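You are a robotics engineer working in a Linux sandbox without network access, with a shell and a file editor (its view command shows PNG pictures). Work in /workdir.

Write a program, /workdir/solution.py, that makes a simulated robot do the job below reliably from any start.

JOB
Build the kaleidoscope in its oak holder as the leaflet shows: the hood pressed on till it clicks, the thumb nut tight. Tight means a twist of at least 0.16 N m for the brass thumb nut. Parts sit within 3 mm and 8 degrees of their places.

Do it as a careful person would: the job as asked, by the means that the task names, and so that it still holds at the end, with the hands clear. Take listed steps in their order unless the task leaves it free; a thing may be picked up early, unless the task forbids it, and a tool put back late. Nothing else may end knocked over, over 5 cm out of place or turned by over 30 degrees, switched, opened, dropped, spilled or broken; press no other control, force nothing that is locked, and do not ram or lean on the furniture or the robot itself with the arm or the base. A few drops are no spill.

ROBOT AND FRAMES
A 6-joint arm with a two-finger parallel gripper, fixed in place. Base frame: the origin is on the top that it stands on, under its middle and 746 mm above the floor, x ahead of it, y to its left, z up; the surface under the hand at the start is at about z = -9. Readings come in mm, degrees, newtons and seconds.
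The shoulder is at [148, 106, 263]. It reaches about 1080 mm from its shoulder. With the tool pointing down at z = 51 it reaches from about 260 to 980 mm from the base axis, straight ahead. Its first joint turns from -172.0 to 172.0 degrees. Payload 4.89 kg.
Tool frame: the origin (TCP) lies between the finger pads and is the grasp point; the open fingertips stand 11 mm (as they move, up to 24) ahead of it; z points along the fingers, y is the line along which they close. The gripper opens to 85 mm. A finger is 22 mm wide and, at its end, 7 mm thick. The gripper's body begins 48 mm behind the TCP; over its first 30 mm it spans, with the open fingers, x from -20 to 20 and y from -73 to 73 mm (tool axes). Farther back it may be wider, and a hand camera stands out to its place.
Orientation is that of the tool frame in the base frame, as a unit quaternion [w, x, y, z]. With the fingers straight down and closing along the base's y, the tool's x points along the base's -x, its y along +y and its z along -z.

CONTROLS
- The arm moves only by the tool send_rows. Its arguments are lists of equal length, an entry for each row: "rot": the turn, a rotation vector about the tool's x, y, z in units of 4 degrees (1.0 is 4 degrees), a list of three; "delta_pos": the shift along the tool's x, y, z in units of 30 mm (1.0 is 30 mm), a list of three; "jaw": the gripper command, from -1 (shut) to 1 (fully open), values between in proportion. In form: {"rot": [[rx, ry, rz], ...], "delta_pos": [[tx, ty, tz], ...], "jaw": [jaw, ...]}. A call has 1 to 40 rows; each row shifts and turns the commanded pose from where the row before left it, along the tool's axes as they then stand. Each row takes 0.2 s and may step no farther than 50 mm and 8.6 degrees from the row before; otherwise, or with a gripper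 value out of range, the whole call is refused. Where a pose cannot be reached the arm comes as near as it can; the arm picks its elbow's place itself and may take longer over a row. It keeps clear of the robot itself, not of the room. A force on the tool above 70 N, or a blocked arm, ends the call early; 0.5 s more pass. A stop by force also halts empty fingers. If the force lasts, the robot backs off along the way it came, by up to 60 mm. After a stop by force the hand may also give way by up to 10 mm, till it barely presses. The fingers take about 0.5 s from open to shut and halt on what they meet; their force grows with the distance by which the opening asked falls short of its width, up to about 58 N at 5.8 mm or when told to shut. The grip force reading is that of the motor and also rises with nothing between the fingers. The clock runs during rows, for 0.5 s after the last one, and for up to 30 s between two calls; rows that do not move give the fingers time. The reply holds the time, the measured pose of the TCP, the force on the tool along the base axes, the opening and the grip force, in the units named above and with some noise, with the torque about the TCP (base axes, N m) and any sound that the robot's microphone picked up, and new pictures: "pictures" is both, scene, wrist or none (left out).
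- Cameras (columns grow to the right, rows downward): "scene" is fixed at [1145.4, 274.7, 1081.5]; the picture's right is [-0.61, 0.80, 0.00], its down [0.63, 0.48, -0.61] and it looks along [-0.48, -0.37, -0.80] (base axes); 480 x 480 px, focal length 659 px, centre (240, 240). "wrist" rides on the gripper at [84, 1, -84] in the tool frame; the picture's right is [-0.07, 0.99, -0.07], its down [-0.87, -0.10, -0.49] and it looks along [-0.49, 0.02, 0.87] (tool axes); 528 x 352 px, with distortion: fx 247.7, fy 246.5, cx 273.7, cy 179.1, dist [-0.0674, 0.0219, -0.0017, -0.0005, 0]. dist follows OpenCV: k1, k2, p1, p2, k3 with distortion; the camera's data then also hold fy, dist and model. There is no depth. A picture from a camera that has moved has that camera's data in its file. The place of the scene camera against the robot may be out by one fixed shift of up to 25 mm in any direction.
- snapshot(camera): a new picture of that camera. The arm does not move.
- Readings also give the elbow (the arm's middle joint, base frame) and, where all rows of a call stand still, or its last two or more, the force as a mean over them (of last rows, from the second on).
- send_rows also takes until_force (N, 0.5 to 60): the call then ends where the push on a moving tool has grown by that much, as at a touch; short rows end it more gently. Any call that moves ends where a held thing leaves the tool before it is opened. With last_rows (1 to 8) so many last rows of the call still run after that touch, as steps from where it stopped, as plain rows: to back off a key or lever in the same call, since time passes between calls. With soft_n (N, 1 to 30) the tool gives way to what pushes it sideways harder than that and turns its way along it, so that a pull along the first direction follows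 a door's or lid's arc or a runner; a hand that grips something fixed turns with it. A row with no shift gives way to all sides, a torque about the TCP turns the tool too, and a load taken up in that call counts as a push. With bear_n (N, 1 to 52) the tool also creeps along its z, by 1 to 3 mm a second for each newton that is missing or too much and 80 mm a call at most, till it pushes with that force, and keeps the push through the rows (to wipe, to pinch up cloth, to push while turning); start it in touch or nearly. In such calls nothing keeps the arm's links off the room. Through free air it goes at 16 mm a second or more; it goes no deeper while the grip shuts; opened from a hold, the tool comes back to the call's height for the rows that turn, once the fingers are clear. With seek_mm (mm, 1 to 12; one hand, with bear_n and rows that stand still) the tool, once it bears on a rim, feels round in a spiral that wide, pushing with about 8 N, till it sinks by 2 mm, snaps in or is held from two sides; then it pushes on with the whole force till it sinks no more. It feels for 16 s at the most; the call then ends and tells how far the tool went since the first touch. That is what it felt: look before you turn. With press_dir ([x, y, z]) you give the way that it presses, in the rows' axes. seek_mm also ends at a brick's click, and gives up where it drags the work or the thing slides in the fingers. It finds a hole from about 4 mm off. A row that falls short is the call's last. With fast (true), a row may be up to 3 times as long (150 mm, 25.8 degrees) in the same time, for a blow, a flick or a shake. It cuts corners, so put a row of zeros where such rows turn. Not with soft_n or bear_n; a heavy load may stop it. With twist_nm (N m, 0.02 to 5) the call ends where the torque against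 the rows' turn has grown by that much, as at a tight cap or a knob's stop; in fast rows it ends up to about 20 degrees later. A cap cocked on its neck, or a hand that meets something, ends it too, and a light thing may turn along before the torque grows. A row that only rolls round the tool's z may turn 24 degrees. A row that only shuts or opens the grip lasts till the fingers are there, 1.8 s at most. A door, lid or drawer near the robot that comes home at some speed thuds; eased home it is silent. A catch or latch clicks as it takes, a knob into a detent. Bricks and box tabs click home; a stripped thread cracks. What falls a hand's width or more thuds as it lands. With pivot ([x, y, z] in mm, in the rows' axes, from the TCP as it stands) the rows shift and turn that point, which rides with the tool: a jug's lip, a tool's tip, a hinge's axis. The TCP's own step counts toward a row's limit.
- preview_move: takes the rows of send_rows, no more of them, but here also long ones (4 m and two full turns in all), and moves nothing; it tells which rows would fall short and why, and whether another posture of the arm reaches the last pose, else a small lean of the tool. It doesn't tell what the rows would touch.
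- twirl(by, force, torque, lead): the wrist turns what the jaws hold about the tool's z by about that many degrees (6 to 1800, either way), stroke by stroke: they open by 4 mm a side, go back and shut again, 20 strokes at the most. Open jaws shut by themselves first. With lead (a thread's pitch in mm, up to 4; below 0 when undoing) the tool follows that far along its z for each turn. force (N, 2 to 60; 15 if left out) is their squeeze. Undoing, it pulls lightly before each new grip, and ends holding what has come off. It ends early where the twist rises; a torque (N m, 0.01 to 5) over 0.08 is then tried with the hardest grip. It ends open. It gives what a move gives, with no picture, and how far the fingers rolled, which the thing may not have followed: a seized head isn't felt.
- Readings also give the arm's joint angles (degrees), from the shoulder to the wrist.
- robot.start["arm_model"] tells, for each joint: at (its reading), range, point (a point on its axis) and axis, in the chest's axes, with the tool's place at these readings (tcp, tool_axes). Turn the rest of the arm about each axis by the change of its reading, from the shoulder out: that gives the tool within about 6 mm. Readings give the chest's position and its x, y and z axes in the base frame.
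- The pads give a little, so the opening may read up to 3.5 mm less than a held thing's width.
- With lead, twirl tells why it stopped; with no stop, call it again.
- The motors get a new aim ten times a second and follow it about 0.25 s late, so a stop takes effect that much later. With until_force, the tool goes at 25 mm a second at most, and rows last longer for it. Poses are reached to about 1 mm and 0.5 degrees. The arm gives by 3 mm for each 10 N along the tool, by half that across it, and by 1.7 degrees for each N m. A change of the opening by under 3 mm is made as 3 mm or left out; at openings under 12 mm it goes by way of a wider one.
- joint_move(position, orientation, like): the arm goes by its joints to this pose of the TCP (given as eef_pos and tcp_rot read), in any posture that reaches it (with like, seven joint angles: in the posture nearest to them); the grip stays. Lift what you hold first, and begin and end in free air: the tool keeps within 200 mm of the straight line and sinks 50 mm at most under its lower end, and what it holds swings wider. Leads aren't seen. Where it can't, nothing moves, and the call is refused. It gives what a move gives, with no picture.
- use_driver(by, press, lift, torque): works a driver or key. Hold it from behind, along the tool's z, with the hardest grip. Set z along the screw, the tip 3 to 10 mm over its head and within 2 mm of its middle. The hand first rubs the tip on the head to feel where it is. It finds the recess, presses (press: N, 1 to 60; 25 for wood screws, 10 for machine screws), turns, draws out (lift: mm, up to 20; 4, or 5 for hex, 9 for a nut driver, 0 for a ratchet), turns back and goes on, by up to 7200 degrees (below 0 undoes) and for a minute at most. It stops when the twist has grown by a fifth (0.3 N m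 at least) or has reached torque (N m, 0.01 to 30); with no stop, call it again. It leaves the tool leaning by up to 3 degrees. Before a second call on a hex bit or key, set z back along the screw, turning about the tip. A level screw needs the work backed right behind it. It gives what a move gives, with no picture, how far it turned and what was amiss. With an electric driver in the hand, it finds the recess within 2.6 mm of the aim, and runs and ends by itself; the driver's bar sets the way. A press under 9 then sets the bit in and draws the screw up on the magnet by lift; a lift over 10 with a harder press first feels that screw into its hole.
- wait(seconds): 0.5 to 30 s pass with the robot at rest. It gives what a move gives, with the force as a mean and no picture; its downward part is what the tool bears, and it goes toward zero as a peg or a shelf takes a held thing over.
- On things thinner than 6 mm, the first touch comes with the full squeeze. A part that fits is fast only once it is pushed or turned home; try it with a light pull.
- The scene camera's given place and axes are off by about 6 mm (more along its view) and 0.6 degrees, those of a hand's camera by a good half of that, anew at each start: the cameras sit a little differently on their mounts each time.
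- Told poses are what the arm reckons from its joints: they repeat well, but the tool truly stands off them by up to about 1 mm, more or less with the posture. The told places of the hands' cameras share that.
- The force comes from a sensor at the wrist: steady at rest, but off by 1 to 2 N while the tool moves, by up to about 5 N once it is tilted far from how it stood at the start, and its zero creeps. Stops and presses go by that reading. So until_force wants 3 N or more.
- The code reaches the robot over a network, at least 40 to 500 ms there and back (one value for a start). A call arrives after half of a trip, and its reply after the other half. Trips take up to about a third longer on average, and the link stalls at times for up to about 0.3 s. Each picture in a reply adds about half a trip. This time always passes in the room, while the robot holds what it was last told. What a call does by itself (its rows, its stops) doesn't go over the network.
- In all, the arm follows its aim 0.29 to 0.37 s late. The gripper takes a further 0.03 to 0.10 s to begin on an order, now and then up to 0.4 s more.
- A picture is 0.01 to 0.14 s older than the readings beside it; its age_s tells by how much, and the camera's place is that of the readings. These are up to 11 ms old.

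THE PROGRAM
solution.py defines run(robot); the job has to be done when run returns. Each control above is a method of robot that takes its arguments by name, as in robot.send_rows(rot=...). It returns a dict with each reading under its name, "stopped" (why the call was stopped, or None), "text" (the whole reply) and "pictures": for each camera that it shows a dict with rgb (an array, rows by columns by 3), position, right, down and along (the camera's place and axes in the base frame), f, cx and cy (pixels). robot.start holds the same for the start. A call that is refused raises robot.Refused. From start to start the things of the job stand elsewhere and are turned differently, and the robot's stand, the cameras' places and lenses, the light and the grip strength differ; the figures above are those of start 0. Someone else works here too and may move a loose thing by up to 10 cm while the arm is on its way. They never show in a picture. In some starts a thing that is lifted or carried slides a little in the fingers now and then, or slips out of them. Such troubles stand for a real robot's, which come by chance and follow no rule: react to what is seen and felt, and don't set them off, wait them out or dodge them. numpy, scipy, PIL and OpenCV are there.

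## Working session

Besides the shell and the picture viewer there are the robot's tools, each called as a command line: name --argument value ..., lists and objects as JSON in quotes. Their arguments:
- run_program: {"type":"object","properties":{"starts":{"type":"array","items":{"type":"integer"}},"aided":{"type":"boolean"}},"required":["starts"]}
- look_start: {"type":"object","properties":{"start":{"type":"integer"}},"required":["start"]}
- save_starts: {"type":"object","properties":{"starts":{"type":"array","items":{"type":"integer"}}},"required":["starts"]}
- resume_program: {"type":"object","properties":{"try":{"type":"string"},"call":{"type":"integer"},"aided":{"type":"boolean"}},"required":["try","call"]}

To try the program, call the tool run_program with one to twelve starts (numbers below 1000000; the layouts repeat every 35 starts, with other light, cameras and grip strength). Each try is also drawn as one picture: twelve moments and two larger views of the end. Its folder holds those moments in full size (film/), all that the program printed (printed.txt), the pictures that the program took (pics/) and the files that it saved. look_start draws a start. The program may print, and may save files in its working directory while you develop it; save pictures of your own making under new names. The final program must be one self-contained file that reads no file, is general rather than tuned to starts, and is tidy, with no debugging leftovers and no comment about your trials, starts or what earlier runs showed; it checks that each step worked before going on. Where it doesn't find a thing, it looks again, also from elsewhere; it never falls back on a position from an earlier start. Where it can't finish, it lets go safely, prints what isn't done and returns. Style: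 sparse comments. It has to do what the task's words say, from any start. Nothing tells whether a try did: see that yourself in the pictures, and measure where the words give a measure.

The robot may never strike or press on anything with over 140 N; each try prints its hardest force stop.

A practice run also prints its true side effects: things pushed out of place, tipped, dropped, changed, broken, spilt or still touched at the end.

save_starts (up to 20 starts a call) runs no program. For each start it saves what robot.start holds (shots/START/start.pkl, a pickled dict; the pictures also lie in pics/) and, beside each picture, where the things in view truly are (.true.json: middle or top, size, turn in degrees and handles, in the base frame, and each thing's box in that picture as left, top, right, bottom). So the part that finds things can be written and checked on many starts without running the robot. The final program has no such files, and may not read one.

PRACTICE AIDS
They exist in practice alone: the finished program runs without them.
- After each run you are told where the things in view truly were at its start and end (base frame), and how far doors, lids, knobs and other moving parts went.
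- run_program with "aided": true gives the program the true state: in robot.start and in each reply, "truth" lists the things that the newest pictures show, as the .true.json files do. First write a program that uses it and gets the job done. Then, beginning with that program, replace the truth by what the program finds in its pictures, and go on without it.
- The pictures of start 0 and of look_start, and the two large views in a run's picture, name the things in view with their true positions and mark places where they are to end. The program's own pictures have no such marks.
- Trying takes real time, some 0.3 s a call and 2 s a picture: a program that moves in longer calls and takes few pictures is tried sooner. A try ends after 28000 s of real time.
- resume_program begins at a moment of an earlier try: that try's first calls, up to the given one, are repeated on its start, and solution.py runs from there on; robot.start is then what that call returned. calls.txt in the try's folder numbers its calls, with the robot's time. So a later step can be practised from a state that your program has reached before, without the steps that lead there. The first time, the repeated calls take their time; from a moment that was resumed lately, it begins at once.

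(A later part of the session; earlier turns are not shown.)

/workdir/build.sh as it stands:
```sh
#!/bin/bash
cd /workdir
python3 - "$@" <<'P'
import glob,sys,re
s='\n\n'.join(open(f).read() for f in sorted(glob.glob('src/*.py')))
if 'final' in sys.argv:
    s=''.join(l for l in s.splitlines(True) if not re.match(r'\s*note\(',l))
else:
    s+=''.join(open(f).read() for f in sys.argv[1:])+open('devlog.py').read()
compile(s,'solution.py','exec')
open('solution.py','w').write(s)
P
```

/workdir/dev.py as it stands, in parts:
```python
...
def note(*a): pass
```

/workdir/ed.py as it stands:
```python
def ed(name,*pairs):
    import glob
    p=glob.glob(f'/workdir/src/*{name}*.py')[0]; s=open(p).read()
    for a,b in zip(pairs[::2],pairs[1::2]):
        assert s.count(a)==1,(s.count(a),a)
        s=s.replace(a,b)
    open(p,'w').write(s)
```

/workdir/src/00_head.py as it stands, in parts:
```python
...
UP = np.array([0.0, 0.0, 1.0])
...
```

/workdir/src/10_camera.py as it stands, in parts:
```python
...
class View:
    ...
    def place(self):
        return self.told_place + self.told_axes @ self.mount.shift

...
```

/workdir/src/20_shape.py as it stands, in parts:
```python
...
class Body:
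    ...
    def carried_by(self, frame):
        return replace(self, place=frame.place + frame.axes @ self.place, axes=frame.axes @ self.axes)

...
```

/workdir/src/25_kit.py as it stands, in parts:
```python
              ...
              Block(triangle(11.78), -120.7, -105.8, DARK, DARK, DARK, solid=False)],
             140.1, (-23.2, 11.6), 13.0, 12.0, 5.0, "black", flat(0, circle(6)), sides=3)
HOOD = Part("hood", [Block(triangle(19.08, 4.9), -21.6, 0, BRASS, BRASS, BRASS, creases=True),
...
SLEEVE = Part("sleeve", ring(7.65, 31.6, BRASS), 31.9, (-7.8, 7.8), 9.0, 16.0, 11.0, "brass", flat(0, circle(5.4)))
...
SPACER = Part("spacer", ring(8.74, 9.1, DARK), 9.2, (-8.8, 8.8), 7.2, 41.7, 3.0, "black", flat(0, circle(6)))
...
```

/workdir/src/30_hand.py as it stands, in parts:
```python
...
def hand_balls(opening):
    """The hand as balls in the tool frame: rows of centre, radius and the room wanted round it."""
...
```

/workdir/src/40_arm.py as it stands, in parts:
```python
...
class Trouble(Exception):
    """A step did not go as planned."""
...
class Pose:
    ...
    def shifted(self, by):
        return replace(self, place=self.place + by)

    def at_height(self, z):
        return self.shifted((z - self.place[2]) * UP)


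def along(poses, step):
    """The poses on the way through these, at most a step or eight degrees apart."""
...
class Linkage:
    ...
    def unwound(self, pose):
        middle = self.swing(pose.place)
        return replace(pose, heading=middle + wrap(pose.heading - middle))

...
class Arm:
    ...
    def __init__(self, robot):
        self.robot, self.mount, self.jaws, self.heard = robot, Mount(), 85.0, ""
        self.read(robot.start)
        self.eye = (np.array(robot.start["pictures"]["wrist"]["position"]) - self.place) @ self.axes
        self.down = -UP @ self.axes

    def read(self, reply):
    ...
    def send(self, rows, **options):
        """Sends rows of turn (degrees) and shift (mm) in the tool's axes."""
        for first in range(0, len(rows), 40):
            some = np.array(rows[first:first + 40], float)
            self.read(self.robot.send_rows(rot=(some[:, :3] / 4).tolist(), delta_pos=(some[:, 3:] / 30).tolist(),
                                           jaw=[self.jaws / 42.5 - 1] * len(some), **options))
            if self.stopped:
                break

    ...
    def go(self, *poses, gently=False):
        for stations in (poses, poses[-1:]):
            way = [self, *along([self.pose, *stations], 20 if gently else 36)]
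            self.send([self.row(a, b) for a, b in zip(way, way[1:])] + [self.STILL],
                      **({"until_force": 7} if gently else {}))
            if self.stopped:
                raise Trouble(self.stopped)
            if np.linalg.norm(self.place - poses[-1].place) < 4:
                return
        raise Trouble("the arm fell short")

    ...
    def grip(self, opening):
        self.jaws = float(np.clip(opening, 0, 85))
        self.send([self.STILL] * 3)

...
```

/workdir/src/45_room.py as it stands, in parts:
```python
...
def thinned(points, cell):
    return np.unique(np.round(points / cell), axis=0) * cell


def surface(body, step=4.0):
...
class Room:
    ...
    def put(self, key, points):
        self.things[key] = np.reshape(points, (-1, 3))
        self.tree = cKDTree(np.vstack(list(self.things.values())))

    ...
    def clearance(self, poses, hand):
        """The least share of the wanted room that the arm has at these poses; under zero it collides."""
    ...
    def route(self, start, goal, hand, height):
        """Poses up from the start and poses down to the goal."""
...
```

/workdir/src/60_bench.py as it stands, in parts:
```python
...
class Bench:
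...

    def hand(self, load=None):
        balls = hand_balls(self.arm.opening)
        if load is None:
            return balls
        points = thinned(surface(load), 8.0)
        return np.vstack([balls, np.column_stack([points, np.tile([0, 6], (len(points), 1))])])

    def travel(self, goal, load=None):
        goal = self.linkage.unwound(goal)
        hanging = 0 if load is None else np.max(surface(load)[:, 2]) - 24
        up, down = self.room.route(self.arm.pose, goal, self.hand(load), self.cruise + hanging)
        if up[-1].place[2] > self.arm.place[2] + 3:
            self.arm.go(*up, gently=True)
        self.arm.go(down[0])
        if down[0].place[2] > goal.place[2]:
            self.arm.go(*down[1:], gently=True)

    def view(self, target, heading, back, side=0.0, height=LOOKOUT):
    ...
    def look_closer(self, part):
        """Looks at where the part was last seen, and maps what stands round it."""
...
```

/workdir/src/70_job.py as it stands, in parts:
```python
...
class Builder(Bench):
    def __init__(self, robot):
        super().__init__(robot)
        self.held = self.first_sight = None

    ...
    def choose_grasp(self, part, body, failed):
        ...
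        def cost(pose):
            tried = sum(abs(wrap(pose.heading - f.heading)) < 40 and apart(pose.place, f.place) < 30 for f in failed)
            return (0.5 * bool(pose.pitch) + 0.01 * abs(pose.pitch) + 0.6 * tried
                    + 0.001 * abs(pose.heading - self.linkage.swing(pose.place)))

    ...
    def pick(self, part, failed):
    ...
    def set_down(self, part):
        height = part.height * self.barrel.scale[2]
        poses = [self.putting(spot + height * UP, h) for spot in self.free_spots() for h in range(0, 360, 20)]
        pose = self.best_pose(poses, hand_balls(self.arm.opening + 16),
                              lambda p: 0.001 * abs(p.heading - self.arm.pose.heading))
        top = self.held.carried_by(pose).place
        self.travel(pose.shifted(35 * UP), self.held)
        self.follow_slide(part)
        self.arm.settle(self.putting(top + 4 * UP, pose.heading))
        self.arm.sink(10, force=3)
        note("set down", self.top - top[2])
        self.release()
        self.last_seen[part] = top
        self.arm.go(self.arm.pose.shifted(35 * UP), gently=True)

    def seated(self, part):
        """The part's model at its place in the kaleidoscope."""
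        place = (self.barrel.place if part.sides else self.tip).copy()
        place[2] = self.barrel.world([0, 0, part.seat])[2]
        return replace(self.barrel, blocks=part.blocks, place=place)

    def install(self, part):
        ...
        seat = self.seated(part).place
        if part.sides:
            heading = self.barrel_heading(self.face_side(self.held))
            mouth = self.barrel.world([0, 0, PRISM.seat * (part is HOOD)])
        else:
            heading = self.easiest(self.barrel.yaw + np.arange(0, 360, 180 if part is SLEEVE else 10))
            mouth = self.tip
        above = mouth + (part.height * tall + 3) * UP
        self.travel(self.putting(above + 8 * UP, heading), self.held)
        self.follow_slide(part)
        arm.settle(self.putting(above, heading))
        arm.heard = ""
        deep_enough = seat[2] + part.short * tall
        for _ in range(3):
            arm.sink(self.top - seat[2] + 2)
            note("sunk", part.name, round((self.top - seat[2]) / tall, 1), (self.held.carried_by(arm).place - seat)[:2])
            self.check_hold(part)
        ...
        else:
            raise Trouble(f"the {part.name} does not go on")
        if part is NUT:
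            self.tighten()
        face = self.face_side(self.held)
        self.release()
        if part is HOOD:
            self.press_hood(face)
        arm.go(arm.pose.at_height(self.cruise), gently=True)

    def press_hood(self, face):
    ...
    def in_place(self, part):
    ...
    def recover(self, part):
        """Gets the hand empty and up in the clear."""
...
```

View /workdir/tmp/a.png

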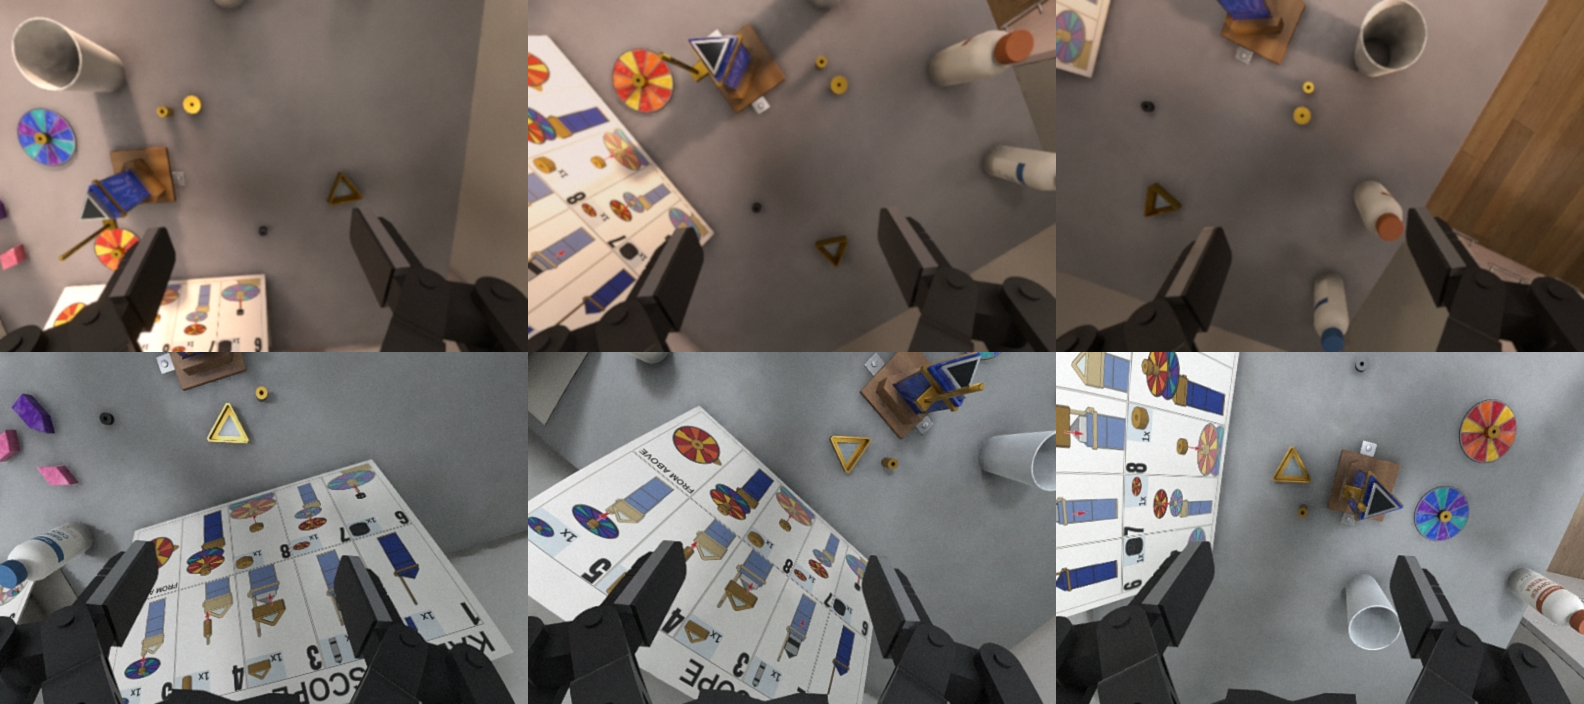

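```bash
cd /workdir
python3 - <<'E'
from ed import ed
import re
p='/workdir/src/70_job.py'; s=open(p).read()
s=s.replace("self.held = self.first_sight = None","self.first_sight = None").replace("self.travel(pose.shifted(35 * UP), self.held)","self.travel(pose.shifted(35 * UP))").replace("heading), self.held)","heading))").replace("self.held","self.arm.load")
open(p,'w').write(s)
ed('bench','''    def hand(self, load=None):
        balls = hand_balls(self.arm.opening)
        if load is None:
            return balls
        points = thinned(surface(load), 8.0)''','''    def hand(self):
        balls = hand_balls(self.arm.opening)
        if self.arm.load is None:
            return balls
        points = thinned(surface(self.arm.load), 8.0)''','''    def travel(self, goal, load=None):
        goal = self.linkage.unwound(goal)
        hanging = 0 if load is None else np.max(surface(load)[:, 2]) - 24
        up, down = self.room.route(self.arm.pose, goal, self.hand(load), self.cruise + hanging)
        if up[-1].place[2] > self.arm.place[2] + 3:
            self.arm.go(*up, gently=True)
        self.arm.go(down[0])
        if down[0].place[2] > goal.place[2]:
            self.arm.go(*down[1:], gently=True)
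''','''    def travel(self, goal):
        arm, goal = self.arm, self.linkage.unwound(goal)
        hanging = 0 if arm.load is None else arm.place[2] - surface(arm.load.carried_by(arm))[:, 2].min() - 24
        up, down = self.room.route(arm.pose, goal, self.hand(), self.cruise + max(hanging, 0))
        arm.go(*up, down[0], gently=self.room.clearance(along([*up, down[0]], 20), self.hand()) < 0.5)
        if down[0].place[2] > goal.place[2]:
            arm.go(*down[1:], gently=True)
''')
ed('arm','''        self.read(robot.start)
''','''        self.load = None  # the held part's model in the tool frame
        self.read(robot.start)
''','''            if self.stopped:
                raise Trouble(self.stopped)''','''            if self.stopped and (self.load or "left the tool" not in self.stopped):
                raise Trouble(self.stopped)''','for stations in (poses, poses[-1:]):','for stations in (poses, poses[-1:], poses[-1:]):')
ed('kit','13.0, 12.0, 5.0','13.0, 10.2, 6.0')
ed('job','''        arm.go(arm.pose.at_height(self.cruise), gently=True)
''','''        arm.go(arm.pose.at_height(self.cruise))
''')
E
cat > exp3.py <<'E'

def _add(self, part):
    failed = []
    for _ in range(5):
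        try:
            note("=====", part.name)
            self.pick(part, failed)
            if abs(self.arm.pose.pitch) > 5:
                self.set_down(part); continue
            self.install(part)
        except Missing:
            note('MISSING'); return
        except Trouble as trouble:
            note("TROUBLE", str(trouble)[:60], self.arm.place); at=self.arm.place
            self.recover(part)
            if 'left the tool' in str(trouble) or 'not in the hand' in str(trouble):
                self.arm.grip(85); self.look_closer(part); self.robot.snapshot(camera='scene')
                nm={'hood':'hood','sleeve':'sleeve','blue wheel':'blue glass wheel','red wheel':'red glass wheel'}.get(part.name,part.name)
                t=[t for k,kw,r in self.robot.log[-12:] for t in r.get('truth') or [] if nm in t['name']]
                if not t: note('FELL unseen'); return
                t=t[-1]; note('FELL',part.name,'from',at.round(),'by',(np.array(t['centre'])-at).round(),'tilt',t.get('tilt'),t['foot_top_z'])
                if t.get('tilt') and not (part in (SLEEVE,SPACER) and t['tilt']>175): return
            continue
        self.in_place(part)
        self.built[part] = self.seated(part)
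        self.room.put(part, surface(self.built[part]))
        return
Builder.add=_add
E
./build.sh exp3.py
```

```text
(no output)
```

run_program --starts '[1,2,3,5,13,21,27,30]' --aided true

```text
start 1: the program ran to its end; ended at 922 s after 438 calls; force stops 0; side effects: none; picture: runs/009_start1/film.png
truly, at the start (base frame, mm): mirror prism middle [764.0, -259.0, 75.0], turned 77.0 degrees; long brass sleeve middle [759.0, -308.0, 17.0], turned 55.0 degrees; blue glass wheel middle [583.0, -165.0, 9.0], turned -77.0 degrees; black spacer middle [764.0, -380.0, 5.0], turned 31.0 degrees; red glass wheel middle [522.0, -379.0, 9.0], turned 10.0 degrees; brass end hood middle [771.0, -136.0, 11.0], turned 92.0 degrees; brass thumb nut middle [909.0, -384.0, 8.0], turned 50.0 degrees; pink glass lozenge middle [280.0, -447.0, 10.0], turned 119.0 degrees; yellow glass petal middle [198.0, -406.0, 11.0], turned 175.0 degrees; purple glass petal middle [298.0, -340.0, 11.0], turned 152.0 degrees; copper patina bottle middle [366.0, -262.0, 74.0], turned 147.0 degrees; rose window leaflet middle [-30.0, -546.0, 128.0], turned 174.0 degrees; pink glass lozenge middle [223.0, -275.0, 10.0], turned 162.0 degrees
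truly, at the end (base frame, mm): blue glass wheel middle [640.0, -358.0, 179.0], turned -93.0 degrees; red glass wheel middle [640.0, -359.0, 207.0], turned 23.0 degrees; brass end hood middle [649.0, -331.0, 157.0], turned 54.0 degrees; brass thumb nut middle [641.0, -338.0, 216.0], turned 144.0 degrees; kaleidoscope barrel middle [643.0, -328.0, 121.0], turned 174.0 degrees; kaleidoscope leaflet middle [595.0, -614.0, 128.0], turned 174.0 degrees; copper patina bottle middle [366.0, -262.0, 74.0], turned 147.0 degrees
The kaleidoscope is built.

start 2: the program ran to its end; ended at 1102 s after 525 calls; force stops 0; side effects: none; picture: runs/009_start2/film.png
truly, at the start (base frame, mm): mirror prism middle [832.0, -238.0, 63.0], turned 58.0 degrees; long brass sleeve middle [601.0, -318.0, 8.0], turned -104.0 degrees; blue glass wheel middle [452.0, -161.0, 1.0], turned -113.0 degrees; black spacer middle [776.0, -288.0, -3.0], turned 49.0 degrees; red glass wheel middle [491.0, -347.0, 1.0], turned 115.0 degrees; brass end hood middle [598.0, -90.0, 3.0], turned -7.0 degrees; brass thumb nut middle [771.0, -387.0, 0.0], turned 144.0 degrees; kaleidoscope barrel middle [584.0, -252.0, 107.0], turned -178.0 degrees; kaleidoscope leaflet middle [593.0, -529.0, 132.0], turned -178.0 degrees; copper patina bottle middle [732.0, -167.0, 67.0], turned -163.0 degrees
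truly, at the end (base frame, mm): blue glass wheel middle [584.0, -281.0, 164.0], turned -107.0 degrees; black spacer middle [791.0, -293.0, 1.0], turned 73.0 degrees; red glass wheel middle [584.0, -281.0, 180.0], turned 163.0 degrees; brass end hood middle [577.0, -253.0, 142.0], turned -59.0 degrees; brass thumb nut middle [584.0, -281.0, 206.0], turned 83.0 degrees; kaleidoscope barrel middle [584.0, -252.0, 107.0], turned -179.0 degrees; kaleidoscope leaflet middle [593.0, -529.0, 132.0], turned -178.0 degrees; copper patina bottle middle [732.0, -167.0, 67.0], turned -163.0 degrees; orange glass petal middle [277.0, -215.0, 2.0], turned -128.0 degrees; purple glass petal middle [256.0, -313.0, 2.0], turned -125.0 degrees; pink glass lozenge middle [276.0, -403.0, 2.0], turned 139.0 degrees
The kaleidoscope is built.

start 3: the program ran to its end; ended at 962 s after 442 calls; force stops 0; side effects: none; picture: runs/009_start3/film.png
truly, at the start (base frame, mm): mirror prism middle [659.0, -89.0, 64.0], turned -127.0 degrees; long brass sleeve middle [931.0, -227.0, 12.0], turned 13.0 degrees; blue glass wheel middle [474.0, -233.0, 4.0], turned 11.0 degrees; black spacer middle [543.0, -287.0, 1.0], turned -69.0 degrees; red glass wheel middle [470.0, -83.0, 4.0], turned -75.0 degrees; brass end hood middle [801.0, -122.0, 7.0], turned 36.0 degrees; brass thumb nut middle [708.0, -271.0, 3.0], turned 19.0 degrees; water cup middle [415.0, -550.0, 50.0], turned 101.0 degrees; rose window leaflet middle [144.0, -546.0, 133.0], turned -174.0 degrees; pink glass lozenge middle [390.0, -356.0, 6.0], turned 147.0 degrees; yellow glass petal middle [279.0, -368.0, 6.0], turned -135.0 degrees; pink glass lozenge middle [299.0, -249.0, 6.0], turned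 -143.0 degrees
truly, at the end (base frame, mm): blue glass wheel middle [658.0, -220.0, 157.0], turned 34.0 degrees; red glass wheel middle [657.0, -221.0, 182.0], turned -79.0 degrees; brass end hood middle [648.0, -194.0, 138.0], turned -53.0 degrees; brass thumb nut middle [654.0, -189.0, 185.0], turned -115.0 degrees; kaleidoscope barrel middle [654.0, -191.0, 105.0], turned -174.0 degrees; kaleidoscope leaflet middle [708.0, -464.0, 133.0], turned -167.0 degrees
The kaleidoscope is built.

start 5: the program ran to its end; ended at 1114 s after 488 calls; force stops 1, the hardest at 81 N; side effects: none; picture: runs/009_start5/film.png
truly, at the start (base frame, mm): mirror prism middle [477.0, -436.0, 63.0], turned 109.0 degrees; long brass sleeve middle [666.0, -329.0, 9.0], turned -147.0 degrees; blue glass wheel middle [375.0, -233.0, 1.0], turned 115.0 degrees; black spacer middle [483.0, -400.0, -2.0], turned 81.0 degrees; red glass wheel middle [330.0, -370.0, 1.0], turned 78.0 degrees; brass end hood middle [634.0, -243.0, 4.0], turned 30.0 degrees; brass thumb nut middle [708.0, -433.0, 0.0], turned 118.0 degrees; kaleidoscope barrel middle [535.0, -303.0, 106.0], turned 176.0 degrees; purple glass petal middle [265.0, -264.0, 4.0], turned 144.0 degrees; orange glass petal middle [229.0, -202.0, 4.0], turned -158.0 degrees; teal glass lozenge middle [181.0, -143.0, 3.0], turned 163.0 degrees; pink glass lozenge middle [226.0, -409.0, 3.0], turned -170.0 degrees
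truly, at the end (base frame, mm): long brass sleeve middle [534.0, -332.0, 138.0], turned 164.0 degrees; blue glass wheel middle [359.0, -317.0, 5.0], turned -55.0 degrees; black spacer middle [534.0, -332.0, 159.0], turned 107.0 degrees; red glass wheel middle [329.0, -372.0, 1.0], turned 79.0 degrees; brass end hood middle [528.0, -305.0, 141.0], turned -63.0 degrees; brass thumb nut middle [533.0, -333.0, 205.0], turned 129.0 degrees; kaleidoscope barrel middle [535.0, -303.0, 106.0], turned 177.0 degrees; kaleidoscope leaflet middle [499.0, -613.0, 141.0], turned 177.0 degrees; grinder coolant bottle middle [827.0, -300.0, 66.0], turned 5.0 degrees; purple glass petal middle [265.0, -264.0, 4.0], turned 144.0 degrees
The kaleidoscope is built.

start 13: the program ran to its end; ended at 1325 s after 579 calls; force stops 0; side effects: none; picture: runs/009_start13/film.png
truly, at the start (base frame, mm): mirror prism middle [876.0, -354.0, 67.0], turned 139.0 degrees; long brass sleeve middle [975.0, -295.0, 10.0], turned 9.0 degrees; blue glass wheel middle [823.0, -194.0, 2.0], turned 106.0 degrees; black spacer middle [755.0, -442.0, -2.0], turned -136.0 degrees; red glass wheel middle [524.0, -386.0, 2.0], turned 120.0 degrees; brass end hood middle [622.0, -156.0, 4.0], turned 38.0 degrees; brass thumb nut middle [645.0, -311.0, 1.0], turned 173.0 degrees; purple glass petal middle [444.0, -327.0, 3.0], turned 130.0 degrees; pink glass lozenge middle [329.0, -353.0, 2.0], turned 152.0 degrees; teal glass lozenge middle [358.0, -224.0, 2.0], turned 164.0 degrees; orange glass petal middle [433.0, -221.0, 3.0], turned 171.0 degrees; pink glass lozenge middle [422.0, -430.0, 2.0], turned 166.0 degrees; yellow glass petal middle [345.0, -452.0, 3.0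], turned 175.0 degrees; rose frame middle [145.0, -355.0, 3.0], turned 137.0 degrees; kaleidoscope barrel middle [723.0, -358.0, 112.0], turned 174.0 degrees
truly, at the end (base frame, mm): blue glass wheel middle [720.0, -386.0, 172.0], turned 90.0 degrees; red glass wheel middle [720.0, -386.0, 199.0], turned 146.0 degrees; brass end hood middle [716.0, -359.0, 149.0], turned -65.0 degrees; brass thumb nut middle [721.0, -386.0, 216.0], turned -144.0 degrees; kaleidoscope barrel middle [723.0, -358.0, 112.0], turned 176.0 degrees; grinder coolant bottle middle [919.0, -489.0, 66.0], turned -139.0 degrees; kaleidoscope leaflet middle [631.0, -670.0, 122.0], turned 174.0 degrees
The kaleidoscope is built.

start 21: the program ran to its end; ended at 1183 s after 529 calls; force stops 0; side effects: none; picture: runs/009_start21/film.png
truly, at the start (base frame, mm): mirror prism middle [236.0, -844.0, 59.0], turned 105.0 degrees; long brass sleeve middle [328.0, -901.0, 13.0], turned -32.0 degrees; blue glass wheel middle [209.0, -510.0, 7.0], turned -135.0 degrees; black spacer middle [467.0, -804.0, 3.0], turned 60.0 degrees; red glass wheel middle [364.0, -598.0, 7.0], turned -77.0 degrees; brass end hood middle [134.0, -686.0, 9.0], turned -119.0 degrees; brass thumb nut middle [204.0, -776.0, 6.0], turned -56.0 degrees; kaleidoscope leaflet middle [-8.0, -826.0, 118.0], turned 130.0 degrees; pink glass lozenge middle [-71.0, -559.0, 9.0], turned 79.0 degrees; yellow glass petal middle [-138.0, -457.0, 9.0], turned 147.0 degrees; rose window leaflet middle [-360.0, -464.0, 118.0], turned 132.0 degrees; kaleidoscope barrel middle [229.0, -678.0, 95.0], turned 132.0 degrees; purple glass petal middle [39.0, -468.0, 9.0], turned 164.0 degrees
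truly, at the end (base frame, mm): blue glass wheel middle [208.0, -697.0, 143.0], turned -133.0 degrees; black spacer middle [467.0, -804.0, 3.0], turned 60.0 degrees; red glass wheel middle [207.0, -697.0, 157.0], turned -90.0 degrees; brass end hood middle [234.0, -673.0, 125.0], turned 132.0 degrees; brass thumb nut middle [207.0, -697.0, 178.0], turned -149.0 degrees; kaleidoscope barrel middle [228.0, -679.0, 95.0], turned 132.0 degrees; kaleidoscope leaflet middle [-8.0, -826.0, 118.0], turned 130.0 degrees; purple glass petal middle [39.0, -468.0, 9.0], turned 164.0 degrees; pink glass lozenge middle [-71.0, -559.0, 9.0], turned 79.0 degrees
The kaleidoscope is built.

start 27: the program ran to its end; ended at 1288 s after 542 calls; force stops 0; side effects: none; picture: runs/009_start27/film.png
truly, at the start (base frame, mm): mirror prism middle [564.0, -213.0, 59.0], turned -21.0 degrees; long brass sleeve middle [257.0, -180.0, 11.0], turned -55.0 degrees; blue glass wheel middle [104.0, -291.0, 4.0], turned 74.0 degrees; black spacer middle [400.0, -290.0, 0.0], turned 111.0 degrees; red glass wheel middle [245.0, -351.0, 4.0], turned -59.0 degrees; brass end hood middle [294.0, -55.0, 6.0], turned 52.0 degrees; brass thumb nut middle [494.0, -415.0, 3.0], turned -11.0 degrees; kaleidoscope barrel middle [304.0, -246.0, 97.0], turned -179.0 degrees
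truly, at the end (base frame, mm): blue glass wheel middle [304.0, -272.0, 147.0], turned 43.0 degrees; red glass wheel middle [304.0, -272.0, 170.0], turned -103.0 degrees; brass end hood middle [310.0, -247.0, 128.0], turned 60.0 degrees; brass thumb nut middle [304.0, -273.0, 185.0], turned -93.0 degrees; kaleidoscope barrel middle [304.0, -246.0, 97.0], turned 180.0 degrees; kaleidoscope leaflet middle [325.0, -544.0, 132.0], turned -179.0 degrees; purple glass petal middle [7.0, -290.0, 6.0], turned 166.0 degrees; orange glass petal middle [18.0, -219.0, 6.0], turned -117.0 degrees; pink glass lozenge middle [3.0, -374.0, 6.0], turned 155.0 degrees
The kaleidoscope is built.

start 30: the program ran to its end; ended at 1110 s after 437 calls; force stops 0; side effects: none; picture: runs/009_start30/film.png
truly, at the start (base frame, mm): mirror prism middle [890.0, -246.0, 74.0], turned -43.0 degrees; long brass sleeve middle [598.0, -315.0, 15.0], turned 86.0 degrees; blue glass wheel middle [575.0, -450.0, 7.0], turned -46.0 degrees; black spacer middle [647.0, -242.0, 3.0], turned 153.0 degrees; red glass wheel middle [484.0, -228.0, 7.0], turned -27.0 degrees; brass end hood middle [919.0, -381.0, 10.0], turned -23.0 degrees; brass thumb nut middle [883.0, -157.0, 6.0], turned -163.0 degrees; orange glass petal middle [389.0, -199.0, 9.0], turned 166.0 degrees; kaleidoscope barrel middle [722.0, -319.0, 121.0], turned 179.0 degrees
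truly, at the end (base frame, mm): mirror prism middle [717.0, -320.0, 90.0], turned -60.0 degrees; blue glass wheel middle [722.0, -348.0, 182.0], turned -42.0 degrees; red glass wheel middle [722.0, -348.0, 210.0], turned -20.0 degrees; brass end hood middle [996.0, -372.0, 10.0], turned -24.0 degrees; brass thumb nut middle [722.0, -348.0, 227.0], turned 92.0 degrees; kaleidoscope barrel middle [722.0, -319.0, 121.0], turned 180.0 degrees; kaleidoscope leaflet middle [781.0, -653.0, 140.0], turned 179.0 degrees
The kaleidoscope is built.
```

```bash
cd /workdir && cat > ev.sh <<'E'
#!/bin/bash
# ev.sh RUN [pattern]: notable events per start
for d in runs/$1_start*; do echo "--- $d"; awk -v pat="${2:-TROUBLE|FELL|SEEK|MISSING|SLID|twirl}" '/^# =====/{p=$3} /^#/ && $0~pat {sub(/^# /,""); sub(/stopped in row [0-9]+: /,""); sub(/; the commanded pose is now the measured one/,""); print n,p,substr($0,1,130)} /^[0-9]/{n=$1}' $d/trace.txt; done
E
chmod +x ev.sh; ./ev.sh 009
```

```text
--- runs/009_start1
180 sleeve SEEK 0.2 [ 0.4 -0.7]
223 blue SEEK -1.3 [ 1.26 -1.26]
304 spacer SEEK -1.4 [ 0.6  -1.79]
347 red SEEK -0.9 [0.13 1.01]
427 thumb SEEK 5.8 [0.67 1.82]
428 thumb twirl the grip shut on nothing 7.4
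429 thumb twirl the jaws are shut, and hold nothing 7.4
430 thumb twirl the jaws are shut, and hold nothing 7.4
431 thumb twirl the jaws are shut, and hold nothing 7.4
--- runs/009_start13
137 hood TROUBLE the arm fell short [ 727.2 -356.6  189.6]
219 hood MISSING
241 sleeve TROUBLE the arm was blocked (forearm on something  [ 977.2 -299.9   72.7]
257 sleeve TROUBLE there is no clear way [ 871.1 -265.7  340. ]
333 sleeve SEEK 74.2 [-0.7 -0.6]
335 sleeve SEEK 0.3 [ 0.29 -0.81]
413 spacer SLID 2.4392424888414936
457 spacer SEEK -0.0 [-1.24 -1.5 ]
500 red SEEK -0.5 [-0.67 -1.64]
570 thumb twirl  3.9
571 thumb twirl  1.7
572 thumb twirl the twist at the wrist rose to the torque asked for 1.8
--- runs/009_start2
114 hood TROUBLE the hood is no longer there [595.4 -90.5  55.2]
211 sleeve SLID 0.8020781120176047
255 sleeve SEEK -0.4 [ 2.02 -2.22]
292 blue SLID 3.3111153438570833
332 spacer TROUBLE the held thing left the tool; the commande [ 775.8 -287.8   49.2]
348 spacer FELL spacer from [ 776. -288.   49.] by [ 15.  -5. -48.] tilt 90 [-11.0, 13.0]
376 red SLID 5.823324512400687
382 red SEEK 7.7 [ 0.33 -0.53]
383 red TROUBLE the red wheel is not in the hand [ 585.4 -281.3  216.3]
399 red FELL red wheel from [ 585. -281.  216.] by [ -0.   0. -36.] tilt 0 [172.0, 189.0]
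480 red MISSING
511 thumb SLID 3.018996717055829
517 thumb twirl  2.3
518 thumb twirl the twist at the wrist rose to the torque asked for 0.2
--- runs/009_start21
77 mirror SLID 3.415343774395698
158 hood SLID 3.8926069771943124
164 hood SEEK 22.7 [-1.23  1.01]
166 hood SEEK 23.0 [-3.13  4.52]
168 hood SEEK 22.9 [-5.51  7.5 ]
168 hood TROUBLE the hood does not go on [ 228.1 -674.8  160.7]
172 hood SLID 7.482240863749588
308 sleeve SEEK 0.1 [ 0.5  -0.19]
351 blue SEEK 0.3 [0.5  0.01]
366 spacer TROUBLE the hand has no room there [ 346.8 -755.6  339.7]
376 spacer TROUBLE the hand has no room there [ 347.1 -754.7  339.9]
386 spacer TROUBLE the hand has no room there [ 348.4 -754.6  340. ]
396 spacer TROUBLE the hand has no room there [ 347.6 -754.9  339.5]
406 spacer TROUBLE the hand has no room there [ 347.3 -754.9  340.1]
438 red SLID 0.9578390598549829
521 thumb twirl  2.5
522 thumb twirl the twist at the wrist rose to the torque asked for 2.0
--- runs/009_start27
109 hood TROUBLE the hood is no longer there [282.7 -58.   62.6]
250 sleeve SEEK 5.7 [ 0.17 -2.37]
331 blue SEEK -0.1 [ 0.52 -0.57]
412 spacer SEEK -0.2 [0.11 0.47]
490 red SEEK -0.9 [-0.61 -0.68]
533 thumb twirl  2.2
534 thumb twirl  -0.5
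535 thumb twirl the twist at the wrist rose to the torque asked for -0.7
--- runs/009_start3
174 sleeve SLID 0.8050146547191636
180 sleeve SEEK 6.1 [0.6  1.25]
224 blue SEEK -1.0 [ 2.23 -0.83]
312 red SEEK -1.0 [ 2.2  -0.55]
340 thumb TROUBLE the thumb nut is no longer there [ 718.7 -273.3   25.7]
379 thumb TROUBLE the held thing left the tool; the commande [ 837.7 -169.9   97.2]
395 thumb FELL thumb nut from [ 838. -170.   97.] by [  2.  12. -94.] tilt 0 [-3.0, 10.0]
431 thumb SEEK 5.9 [1.9  2.18]
432 thumb twirl the grip shut on nothing 6.4
433 thumb twirl the jaws are shut, and hold nothing 6.4
434 thumb twirl the jaws are shut, and hold nothing 6.4
435 thumb twirl the jaws are shut, and hold nothing 6.4
--- runs/009_start30
106 hood TROUBLE the hood is no longer there [ 915.9 -367.2   60.7]
132 hood TROUBLE the hand has no room there [ 857.9 -276.5  339.8]
146 hood TROUBLE the hand has no room there [ 858.8 -276.3  340.1]
160 hood TROUBLE the hand has no room there [ 858.9 -276.6  339.1]
174 hood TROUBLE the hand has no room there [ 858.7 -276.4  339.6]
203 sleeve TROUBLE the held thing left the tool; the commande [ 598.  -314.6   69.1]
219 sleeve FELL sleeve from [ 598. -315.   69.] by [ -1.  -0. -54.] tilt 0 [-2.0, 32.0]
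256 sleeve SEEK 1.0 [ 0.64 -0.35]
299 blue SEEK -1.6 [ 1.64 -2.45]
342 spacer SEEK -0.3 [ 0.68 -0.65]
385 red SEEK -2.1 [0.61 0.03]
428 thumb twirl  5.5
429 thumb twirl  2.9
430 thumb twirl the twist at the wrist rose to the torque asked for 1.5
--- runs/009_start5
77 mirror SLID 1.8576996916907225
213 blue TROUBLE the held thing left the tool; the commande [ 374.8 -234.4  187.2]
229 blue FELL blue wheel from [ 375. -234.  187.] by [   0.   -2. -186.] tilt 0 [-7.0, 10.0]
249 blue TROUBLE the blue wheel is no longer there [ 374.  -237.6   57.4]
291 blue TROUBLE the held thing left the tool; the command [ 511.3 -306.3  253.7]
319 blue FELL blue wheel from [ 511. -306.  254.] by [-152.  -11. -249.] tilt 4 [-8.0, 17.0]
442 red MISSING
479 thumb twirl  3.5
480 thumb twirl  1.8
481 thumb twirl the twist at the wrist rose to the torque asked for 1.5
```

```bash
cd /workdir && cat > st.py <<'E'
import sys,glob,re,collections
run=sys.argv[1]
for key in sys.argv[2:]:
    D=collections.defaultdict(list)
    for d in sorted(glob.glob(f'runs/{run}_start*')):
        p=''
        for l in open(d+'/trace.txt'):
            if l.startswith('# ====='): p=l[8:].strip()
            if l.startswith('# '+key):
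                t=l[2+len(key):].replace(p,'') if p else l[2+len(key):]
                v=[float(x) for x in re.findall(r'-?\d+\.?\d*(?:e-?\d+)?',t)]
                D[p].append(d.split('start')[1]+':'+','.join(('%.1f'%x if (i<len(v)-1 or key in('sunk','touch')) else '%.2f'%x).replace('-0.','-.') for i,x in enumerate(v)))
    print('##',key)
    for p,v in D.items(): print(p[:6],re.sub(r'(?<=[:,])0\.','.',' '.join(v)))
E
python3 st.py 009 sunk 'in place' close; grep -h 'passed its' -B1 runs/009_start5/trace.txt | cut -c1-220; grep -h '# pressed' runs/009*/trace.txt; grep -A8 -m1 '^177 ' runs/009_start1/trace.txt | cut -c1-330
```

```text
## sunk
mirror 1:1.7,.5,-.3 13:2.6,.3,-.3 2:3.0,.1,-.3 21:.4,.6,-.4 27:1.2,-.1,.2 3:2.3,.2,-.4 30:2.2,1.0,-.8 5:.8,-.1,.2
hood 1:.4,.3,-.5 13:.2,.3,-.4 2:1.0,.7,.0 21:23.2,-.1,-.6 21:23.0,-1.0,1.8 21:23.1,-3.2,4.7 21:1.8,-.1,-.0 27:.6,-.3,-.2 3:1.0,.3,-.2 5:1.7,-.0,-.3
sleeve 1:74.0,-.0,-.2 13:86.8,.3,-.5 13:74.2,-.7,-.9 2:73.7,.2,.2 21:74.3,-.2,-.1 27:74.2,-.1,-.7 3:73.8,.2,-.0 30:74.2,.1,-.5 5:-1.1,.2,.0
blue w 1:40.9,-.0,-.4 13:-.5,-.1,-.1 2:-1.0,.4,.1 21:42.2,-.3,-.2 27:41.2,.1,-.4 3:38.1,-.4,-.1 30:39.6,.4,-.2
spacer 1:24.4,.1,-.0 13:26.0,-.2,-.3 27:25.3,.1,-.3 3:.1,.2,-.1 30:25.4,.7,-.1 5:-1.8,.1,-.3
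red wh 1:15.3,.4,-.6 13:16.0,-.0,-.3 2:15.4,.4,-.5 2:-1.3,.5,-.4 21:-2.7,-.2,-.1 27:15.8,.0,-.1 3:15.6,.6,.3 30:14.4,.7,-.3
thumb  1:10.2,.4,-.6 13:6.1,.0,-.3 2:4.5,-.2,-.2 21:5.7,-.3,-.3 27:5.9,-.5,-.6 3:11.0,.5,-.4 30:6.2,.7,-.8 5:6.4,.5,-.3
## in place
mirror 1:.7,.2,-.5,.98 13:1.2,-1.2,.2,.93 2:.3,-.1,.1,.99 21:.3,-.2,-.5,.97 27:-.4,-.1,-.8,.98 3:-.4,-.3,-.7,.97 30:-.4,-.5,.5,.98 5:.5,-.1,.1,.98
hood 1:-.1,.7,-.4,.84 2:.1,.5,-.1,.87 21:-.0,-.3,-.2,.87 27:.5,-.4,-1.0,.87 3:-.2,.1,-.4,.80 5:.2,-.1,-.1,.86
sleeve 1:.1,-.8,.0,.71 13:.3,.6,.6,.71 2:.2,.6,.1,.76 21:.5,.8,-.8,.77 27:.1,.2,-.2,.81 3:-.4,.1,-.5,.69 30:.3,-.3,.6,.67 5:.3,.0,-.0,.73
blue w 1:1.0,-.5,-.7,.94 13:-.1,.3,-.2,.90 2:.5,-.6,-.5,.94 21:.4,.4,-.5,.95 27:.3,.2,-.2,.96 3:.5,.4,-1.0,.94 30:.7,.7,-.5,.82
spacer 1:.7,-.5,-.2,.68 13:-.4,.1,.0,.79 27:.2,.4,.1,.87 3:.3,.1,.5,.80 30:.2,.4,.6,.78 5:-.1,.2,7.2,.31
red wh 1:-.8,-.5,12.3,.24 13:-.5,.0,-.8,.61 21:.7,.3,11.7,.21 27:-.5,.5,-.5,.84 3:.7,-1.6,-.7,.64 30:1.0,.1,-.7,.59
thumb  1:-.3,-.7,7.1,.25 13:.5,.1,.2,.61 2:-.4,.2,.5,.80 21:-2.2,-1.2,-.3,.72 27:-.7,-.1,.1,.87 3:-.1,-.2,-.4,.18 30:.5,-.3,.1,.65 5:.3,.2,.5,.83
## close
mirror 1:2.0,.0,-.2,-.0,.96 13:2.0,.3,-.3,-.1,.95 2:2.0,.1,-.2,-.1,.97 21:2.0,-.1,-.1,-.0,.98 27:2.0,-.0,.2,.1,.97 3:2.0,.6,-.5,.2,.94 30:2.0,.3,-.7,.0,.93 5:2.0,.1,.5,.1,.94
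hood 1:2.0,.3,-.0,-.0,.95 13:2.0,-.1,-.1,.2,.93 2:2.0,.4,.1,.0,.01 2:2.0,.3,-.0,-.4,.94 21:2.0,-.6,-.1,-.1,.93 21:2.0,-.3,-.5,-.2,.91 21:2.0,-.4,-.5,-.0,.94 27:2.0,.1,.5,.0,.00 27:2.0,-.1,.3,.2,.95 3:2.0,.5,-.8,-.1,.92 30:1.0,-.9,.0,-.0,.01 5:2.0,-.1,1.0,.4,.95
sleeve 1:2.0,.4,-.3,.2,.92 13:2.0,-.1,.2,.0,.91 13:2.0,-.0,-.6,.1,.91 13:2.0,.1,-.0,-.0,.93 2:2.0,.1,.1,.1,.94 2:2.0,.1,.1,.0,.91 21:2.0,-.3,-.7,-.0,.94 21:2.0,-.3,-.4,.0,.89 27:2.0,.2,.4,.1,.92 27:2.0,.1,.4,-.1,.94 3:2.0,.6,-.9,-.3,.83 30:2.0,.0,-.3,.2,.86 30:2.0,.1,-.3,.0,.87 5:2.0,-.1,1.1,.4,.89
blue w 1:2.0,.4,-.3,.2,.90 13:2.0,.1,-.0,.0,.91 2:2.0,.3,-.2,.1,.90 21:2.0,-.5,-.5,-.2,.95 27:2.0,-.0,.0,-.1,.97 27:2.0,.0,.2,.2,.96 3:2.0,.7,-.8,-.0,.92 30:2.0,.3,-.7,.1,.87 5:2.0,.2,1.0,.1,.93 5:2.0,.3,.1,-.0,.03 5:2.0,.2,1.1,.4,.87
spacer 1:2.0,.4,-.2,.3,.87 1:2.0,.5,-.5,.3,.81 13:1.0,.7,.1,.0,.81 13:2.0,.0,-.1,.1,.89 2:2.0,.2,-.0,-.0,.89 27:2.0,-.8,.2,.1,.96 27:2.0,-.0,.5,.2,.88 3:2.0,.3,-.5,-.0,.92 30:2.0,.6,-.4,.2,.91 5:2.0,.2,1.2,.2,.88
red wh 1:2.0,.4,-.4,-.0,.82 13:2.0,.1,-.2,.2,.79 2:1.0,.2,-.6,.1,.96 21:2.0,-.4,-.5,.1,.87 27:1.0,.5,.2,.3,.92 27:2.0,-.1,.3,.0,.86 3:2.0,.7,-1.0,-.1,.73 30:2.0,.3,-.8,.1,.74
thumb  1:2.0,.7,-.1,.0,.94 1:2.0,.4,-.4,.1,.91 13:1.0,.3,-.2,-.1,.87 2:2.0,-.2,-.1,.2,.93 21:1.0,-.3,-.1,.0,.93 21:2.0,-.5,-.6,.3,.92 27:2.0,.1,.2,.2,.94 3:1.0,.5,-.8,.1,.94 3:1.0,.6,-.5,.1,.96 3:2.0,.8,-.9,.2,.91 30:2.0,.6,-.6,.3,.85 5:2.0,.1,1.0,.5,.88
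# touch 1.7283838315402988
135 send_r 10 {'bear_n': 52, 'press_dir': [1.2246467991473532e-16, 0.0, 1.0]} 287.1 [540.0, -302.8, 176.1] F [0.4, -0.2, 2.6] T [0.11, 0.05, -0.01] o 29.6 0.0 stopped in row 6: the force on the tool passed its limit at 8
# pressed snap -2.2021878159110315
# pressed snap -1.817485393750701
# pressed snap -2.5007252643038385
# pressed snap -1.1853160159378717
# pressed snap -2.2212264477134624
# pressed snap -0.8341863958175111
# pressed snap 0.8283838315402932
177 send_r 2 {'until_force': 5} 355.9 [641.2, -351.7, 283.5] F [0.8, 0.0, -0.3] T [0.01, 0.11, 0.02] o 15.1 46.4  
178 send_r 2 {'until_force': 5} 357.1 [640.2, -351.6, 281.4] F [1.0, 1.0, -0.6] T [-0.14, 0.15, 0.01] o 15.1 45.9  
179 send_r 40 {'until_force': 5} 360.8 [640.3, -352.0, 264.8] F [0.5, 0.4, 0.5] T [-0.03, 0.06, 0.03] o 15.1 45.9 stopped in row 15: the force on the tool changed by as much as was ask 
# sunk sleeve 74.0 [-0.  -0.2]
180 send_r 10 {'bear_n': 8, 'press_dir': [1.224646799147353e-16, 0.0, 0.9999999999999998], 'seek_mm': 3} 370.0 [640.7, -352.5, 185.7] F [0.7, 0.5, 2.3] T [-0.08, 0.09, 0.01] o 15.1 46.1  {'the tool went since the first touch': [0.2, -0.1, -79.0]}
# SEEK 0.2 [ 0.4 -0.7]
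181 send_r 3  371.6 [640.5, -352.4, 184.5] F [0.1, 0.6, 0.4] T [-0.07, 0.02, 0.01] o 31.3 0.0  
182 send_r 4  373.2 [640.6, -352.8, 271.7] F [0.2, 0.2, -0.6] T [-0.03, 0.04, 0.0] o 31.3 0.1  
183 send_r 6  375.2 [681.3, -372.7, 271.2] F [0.0, 0.6, 0.1] T [-0.09, 0.01, -0.01] o 31.3 0.0  
```

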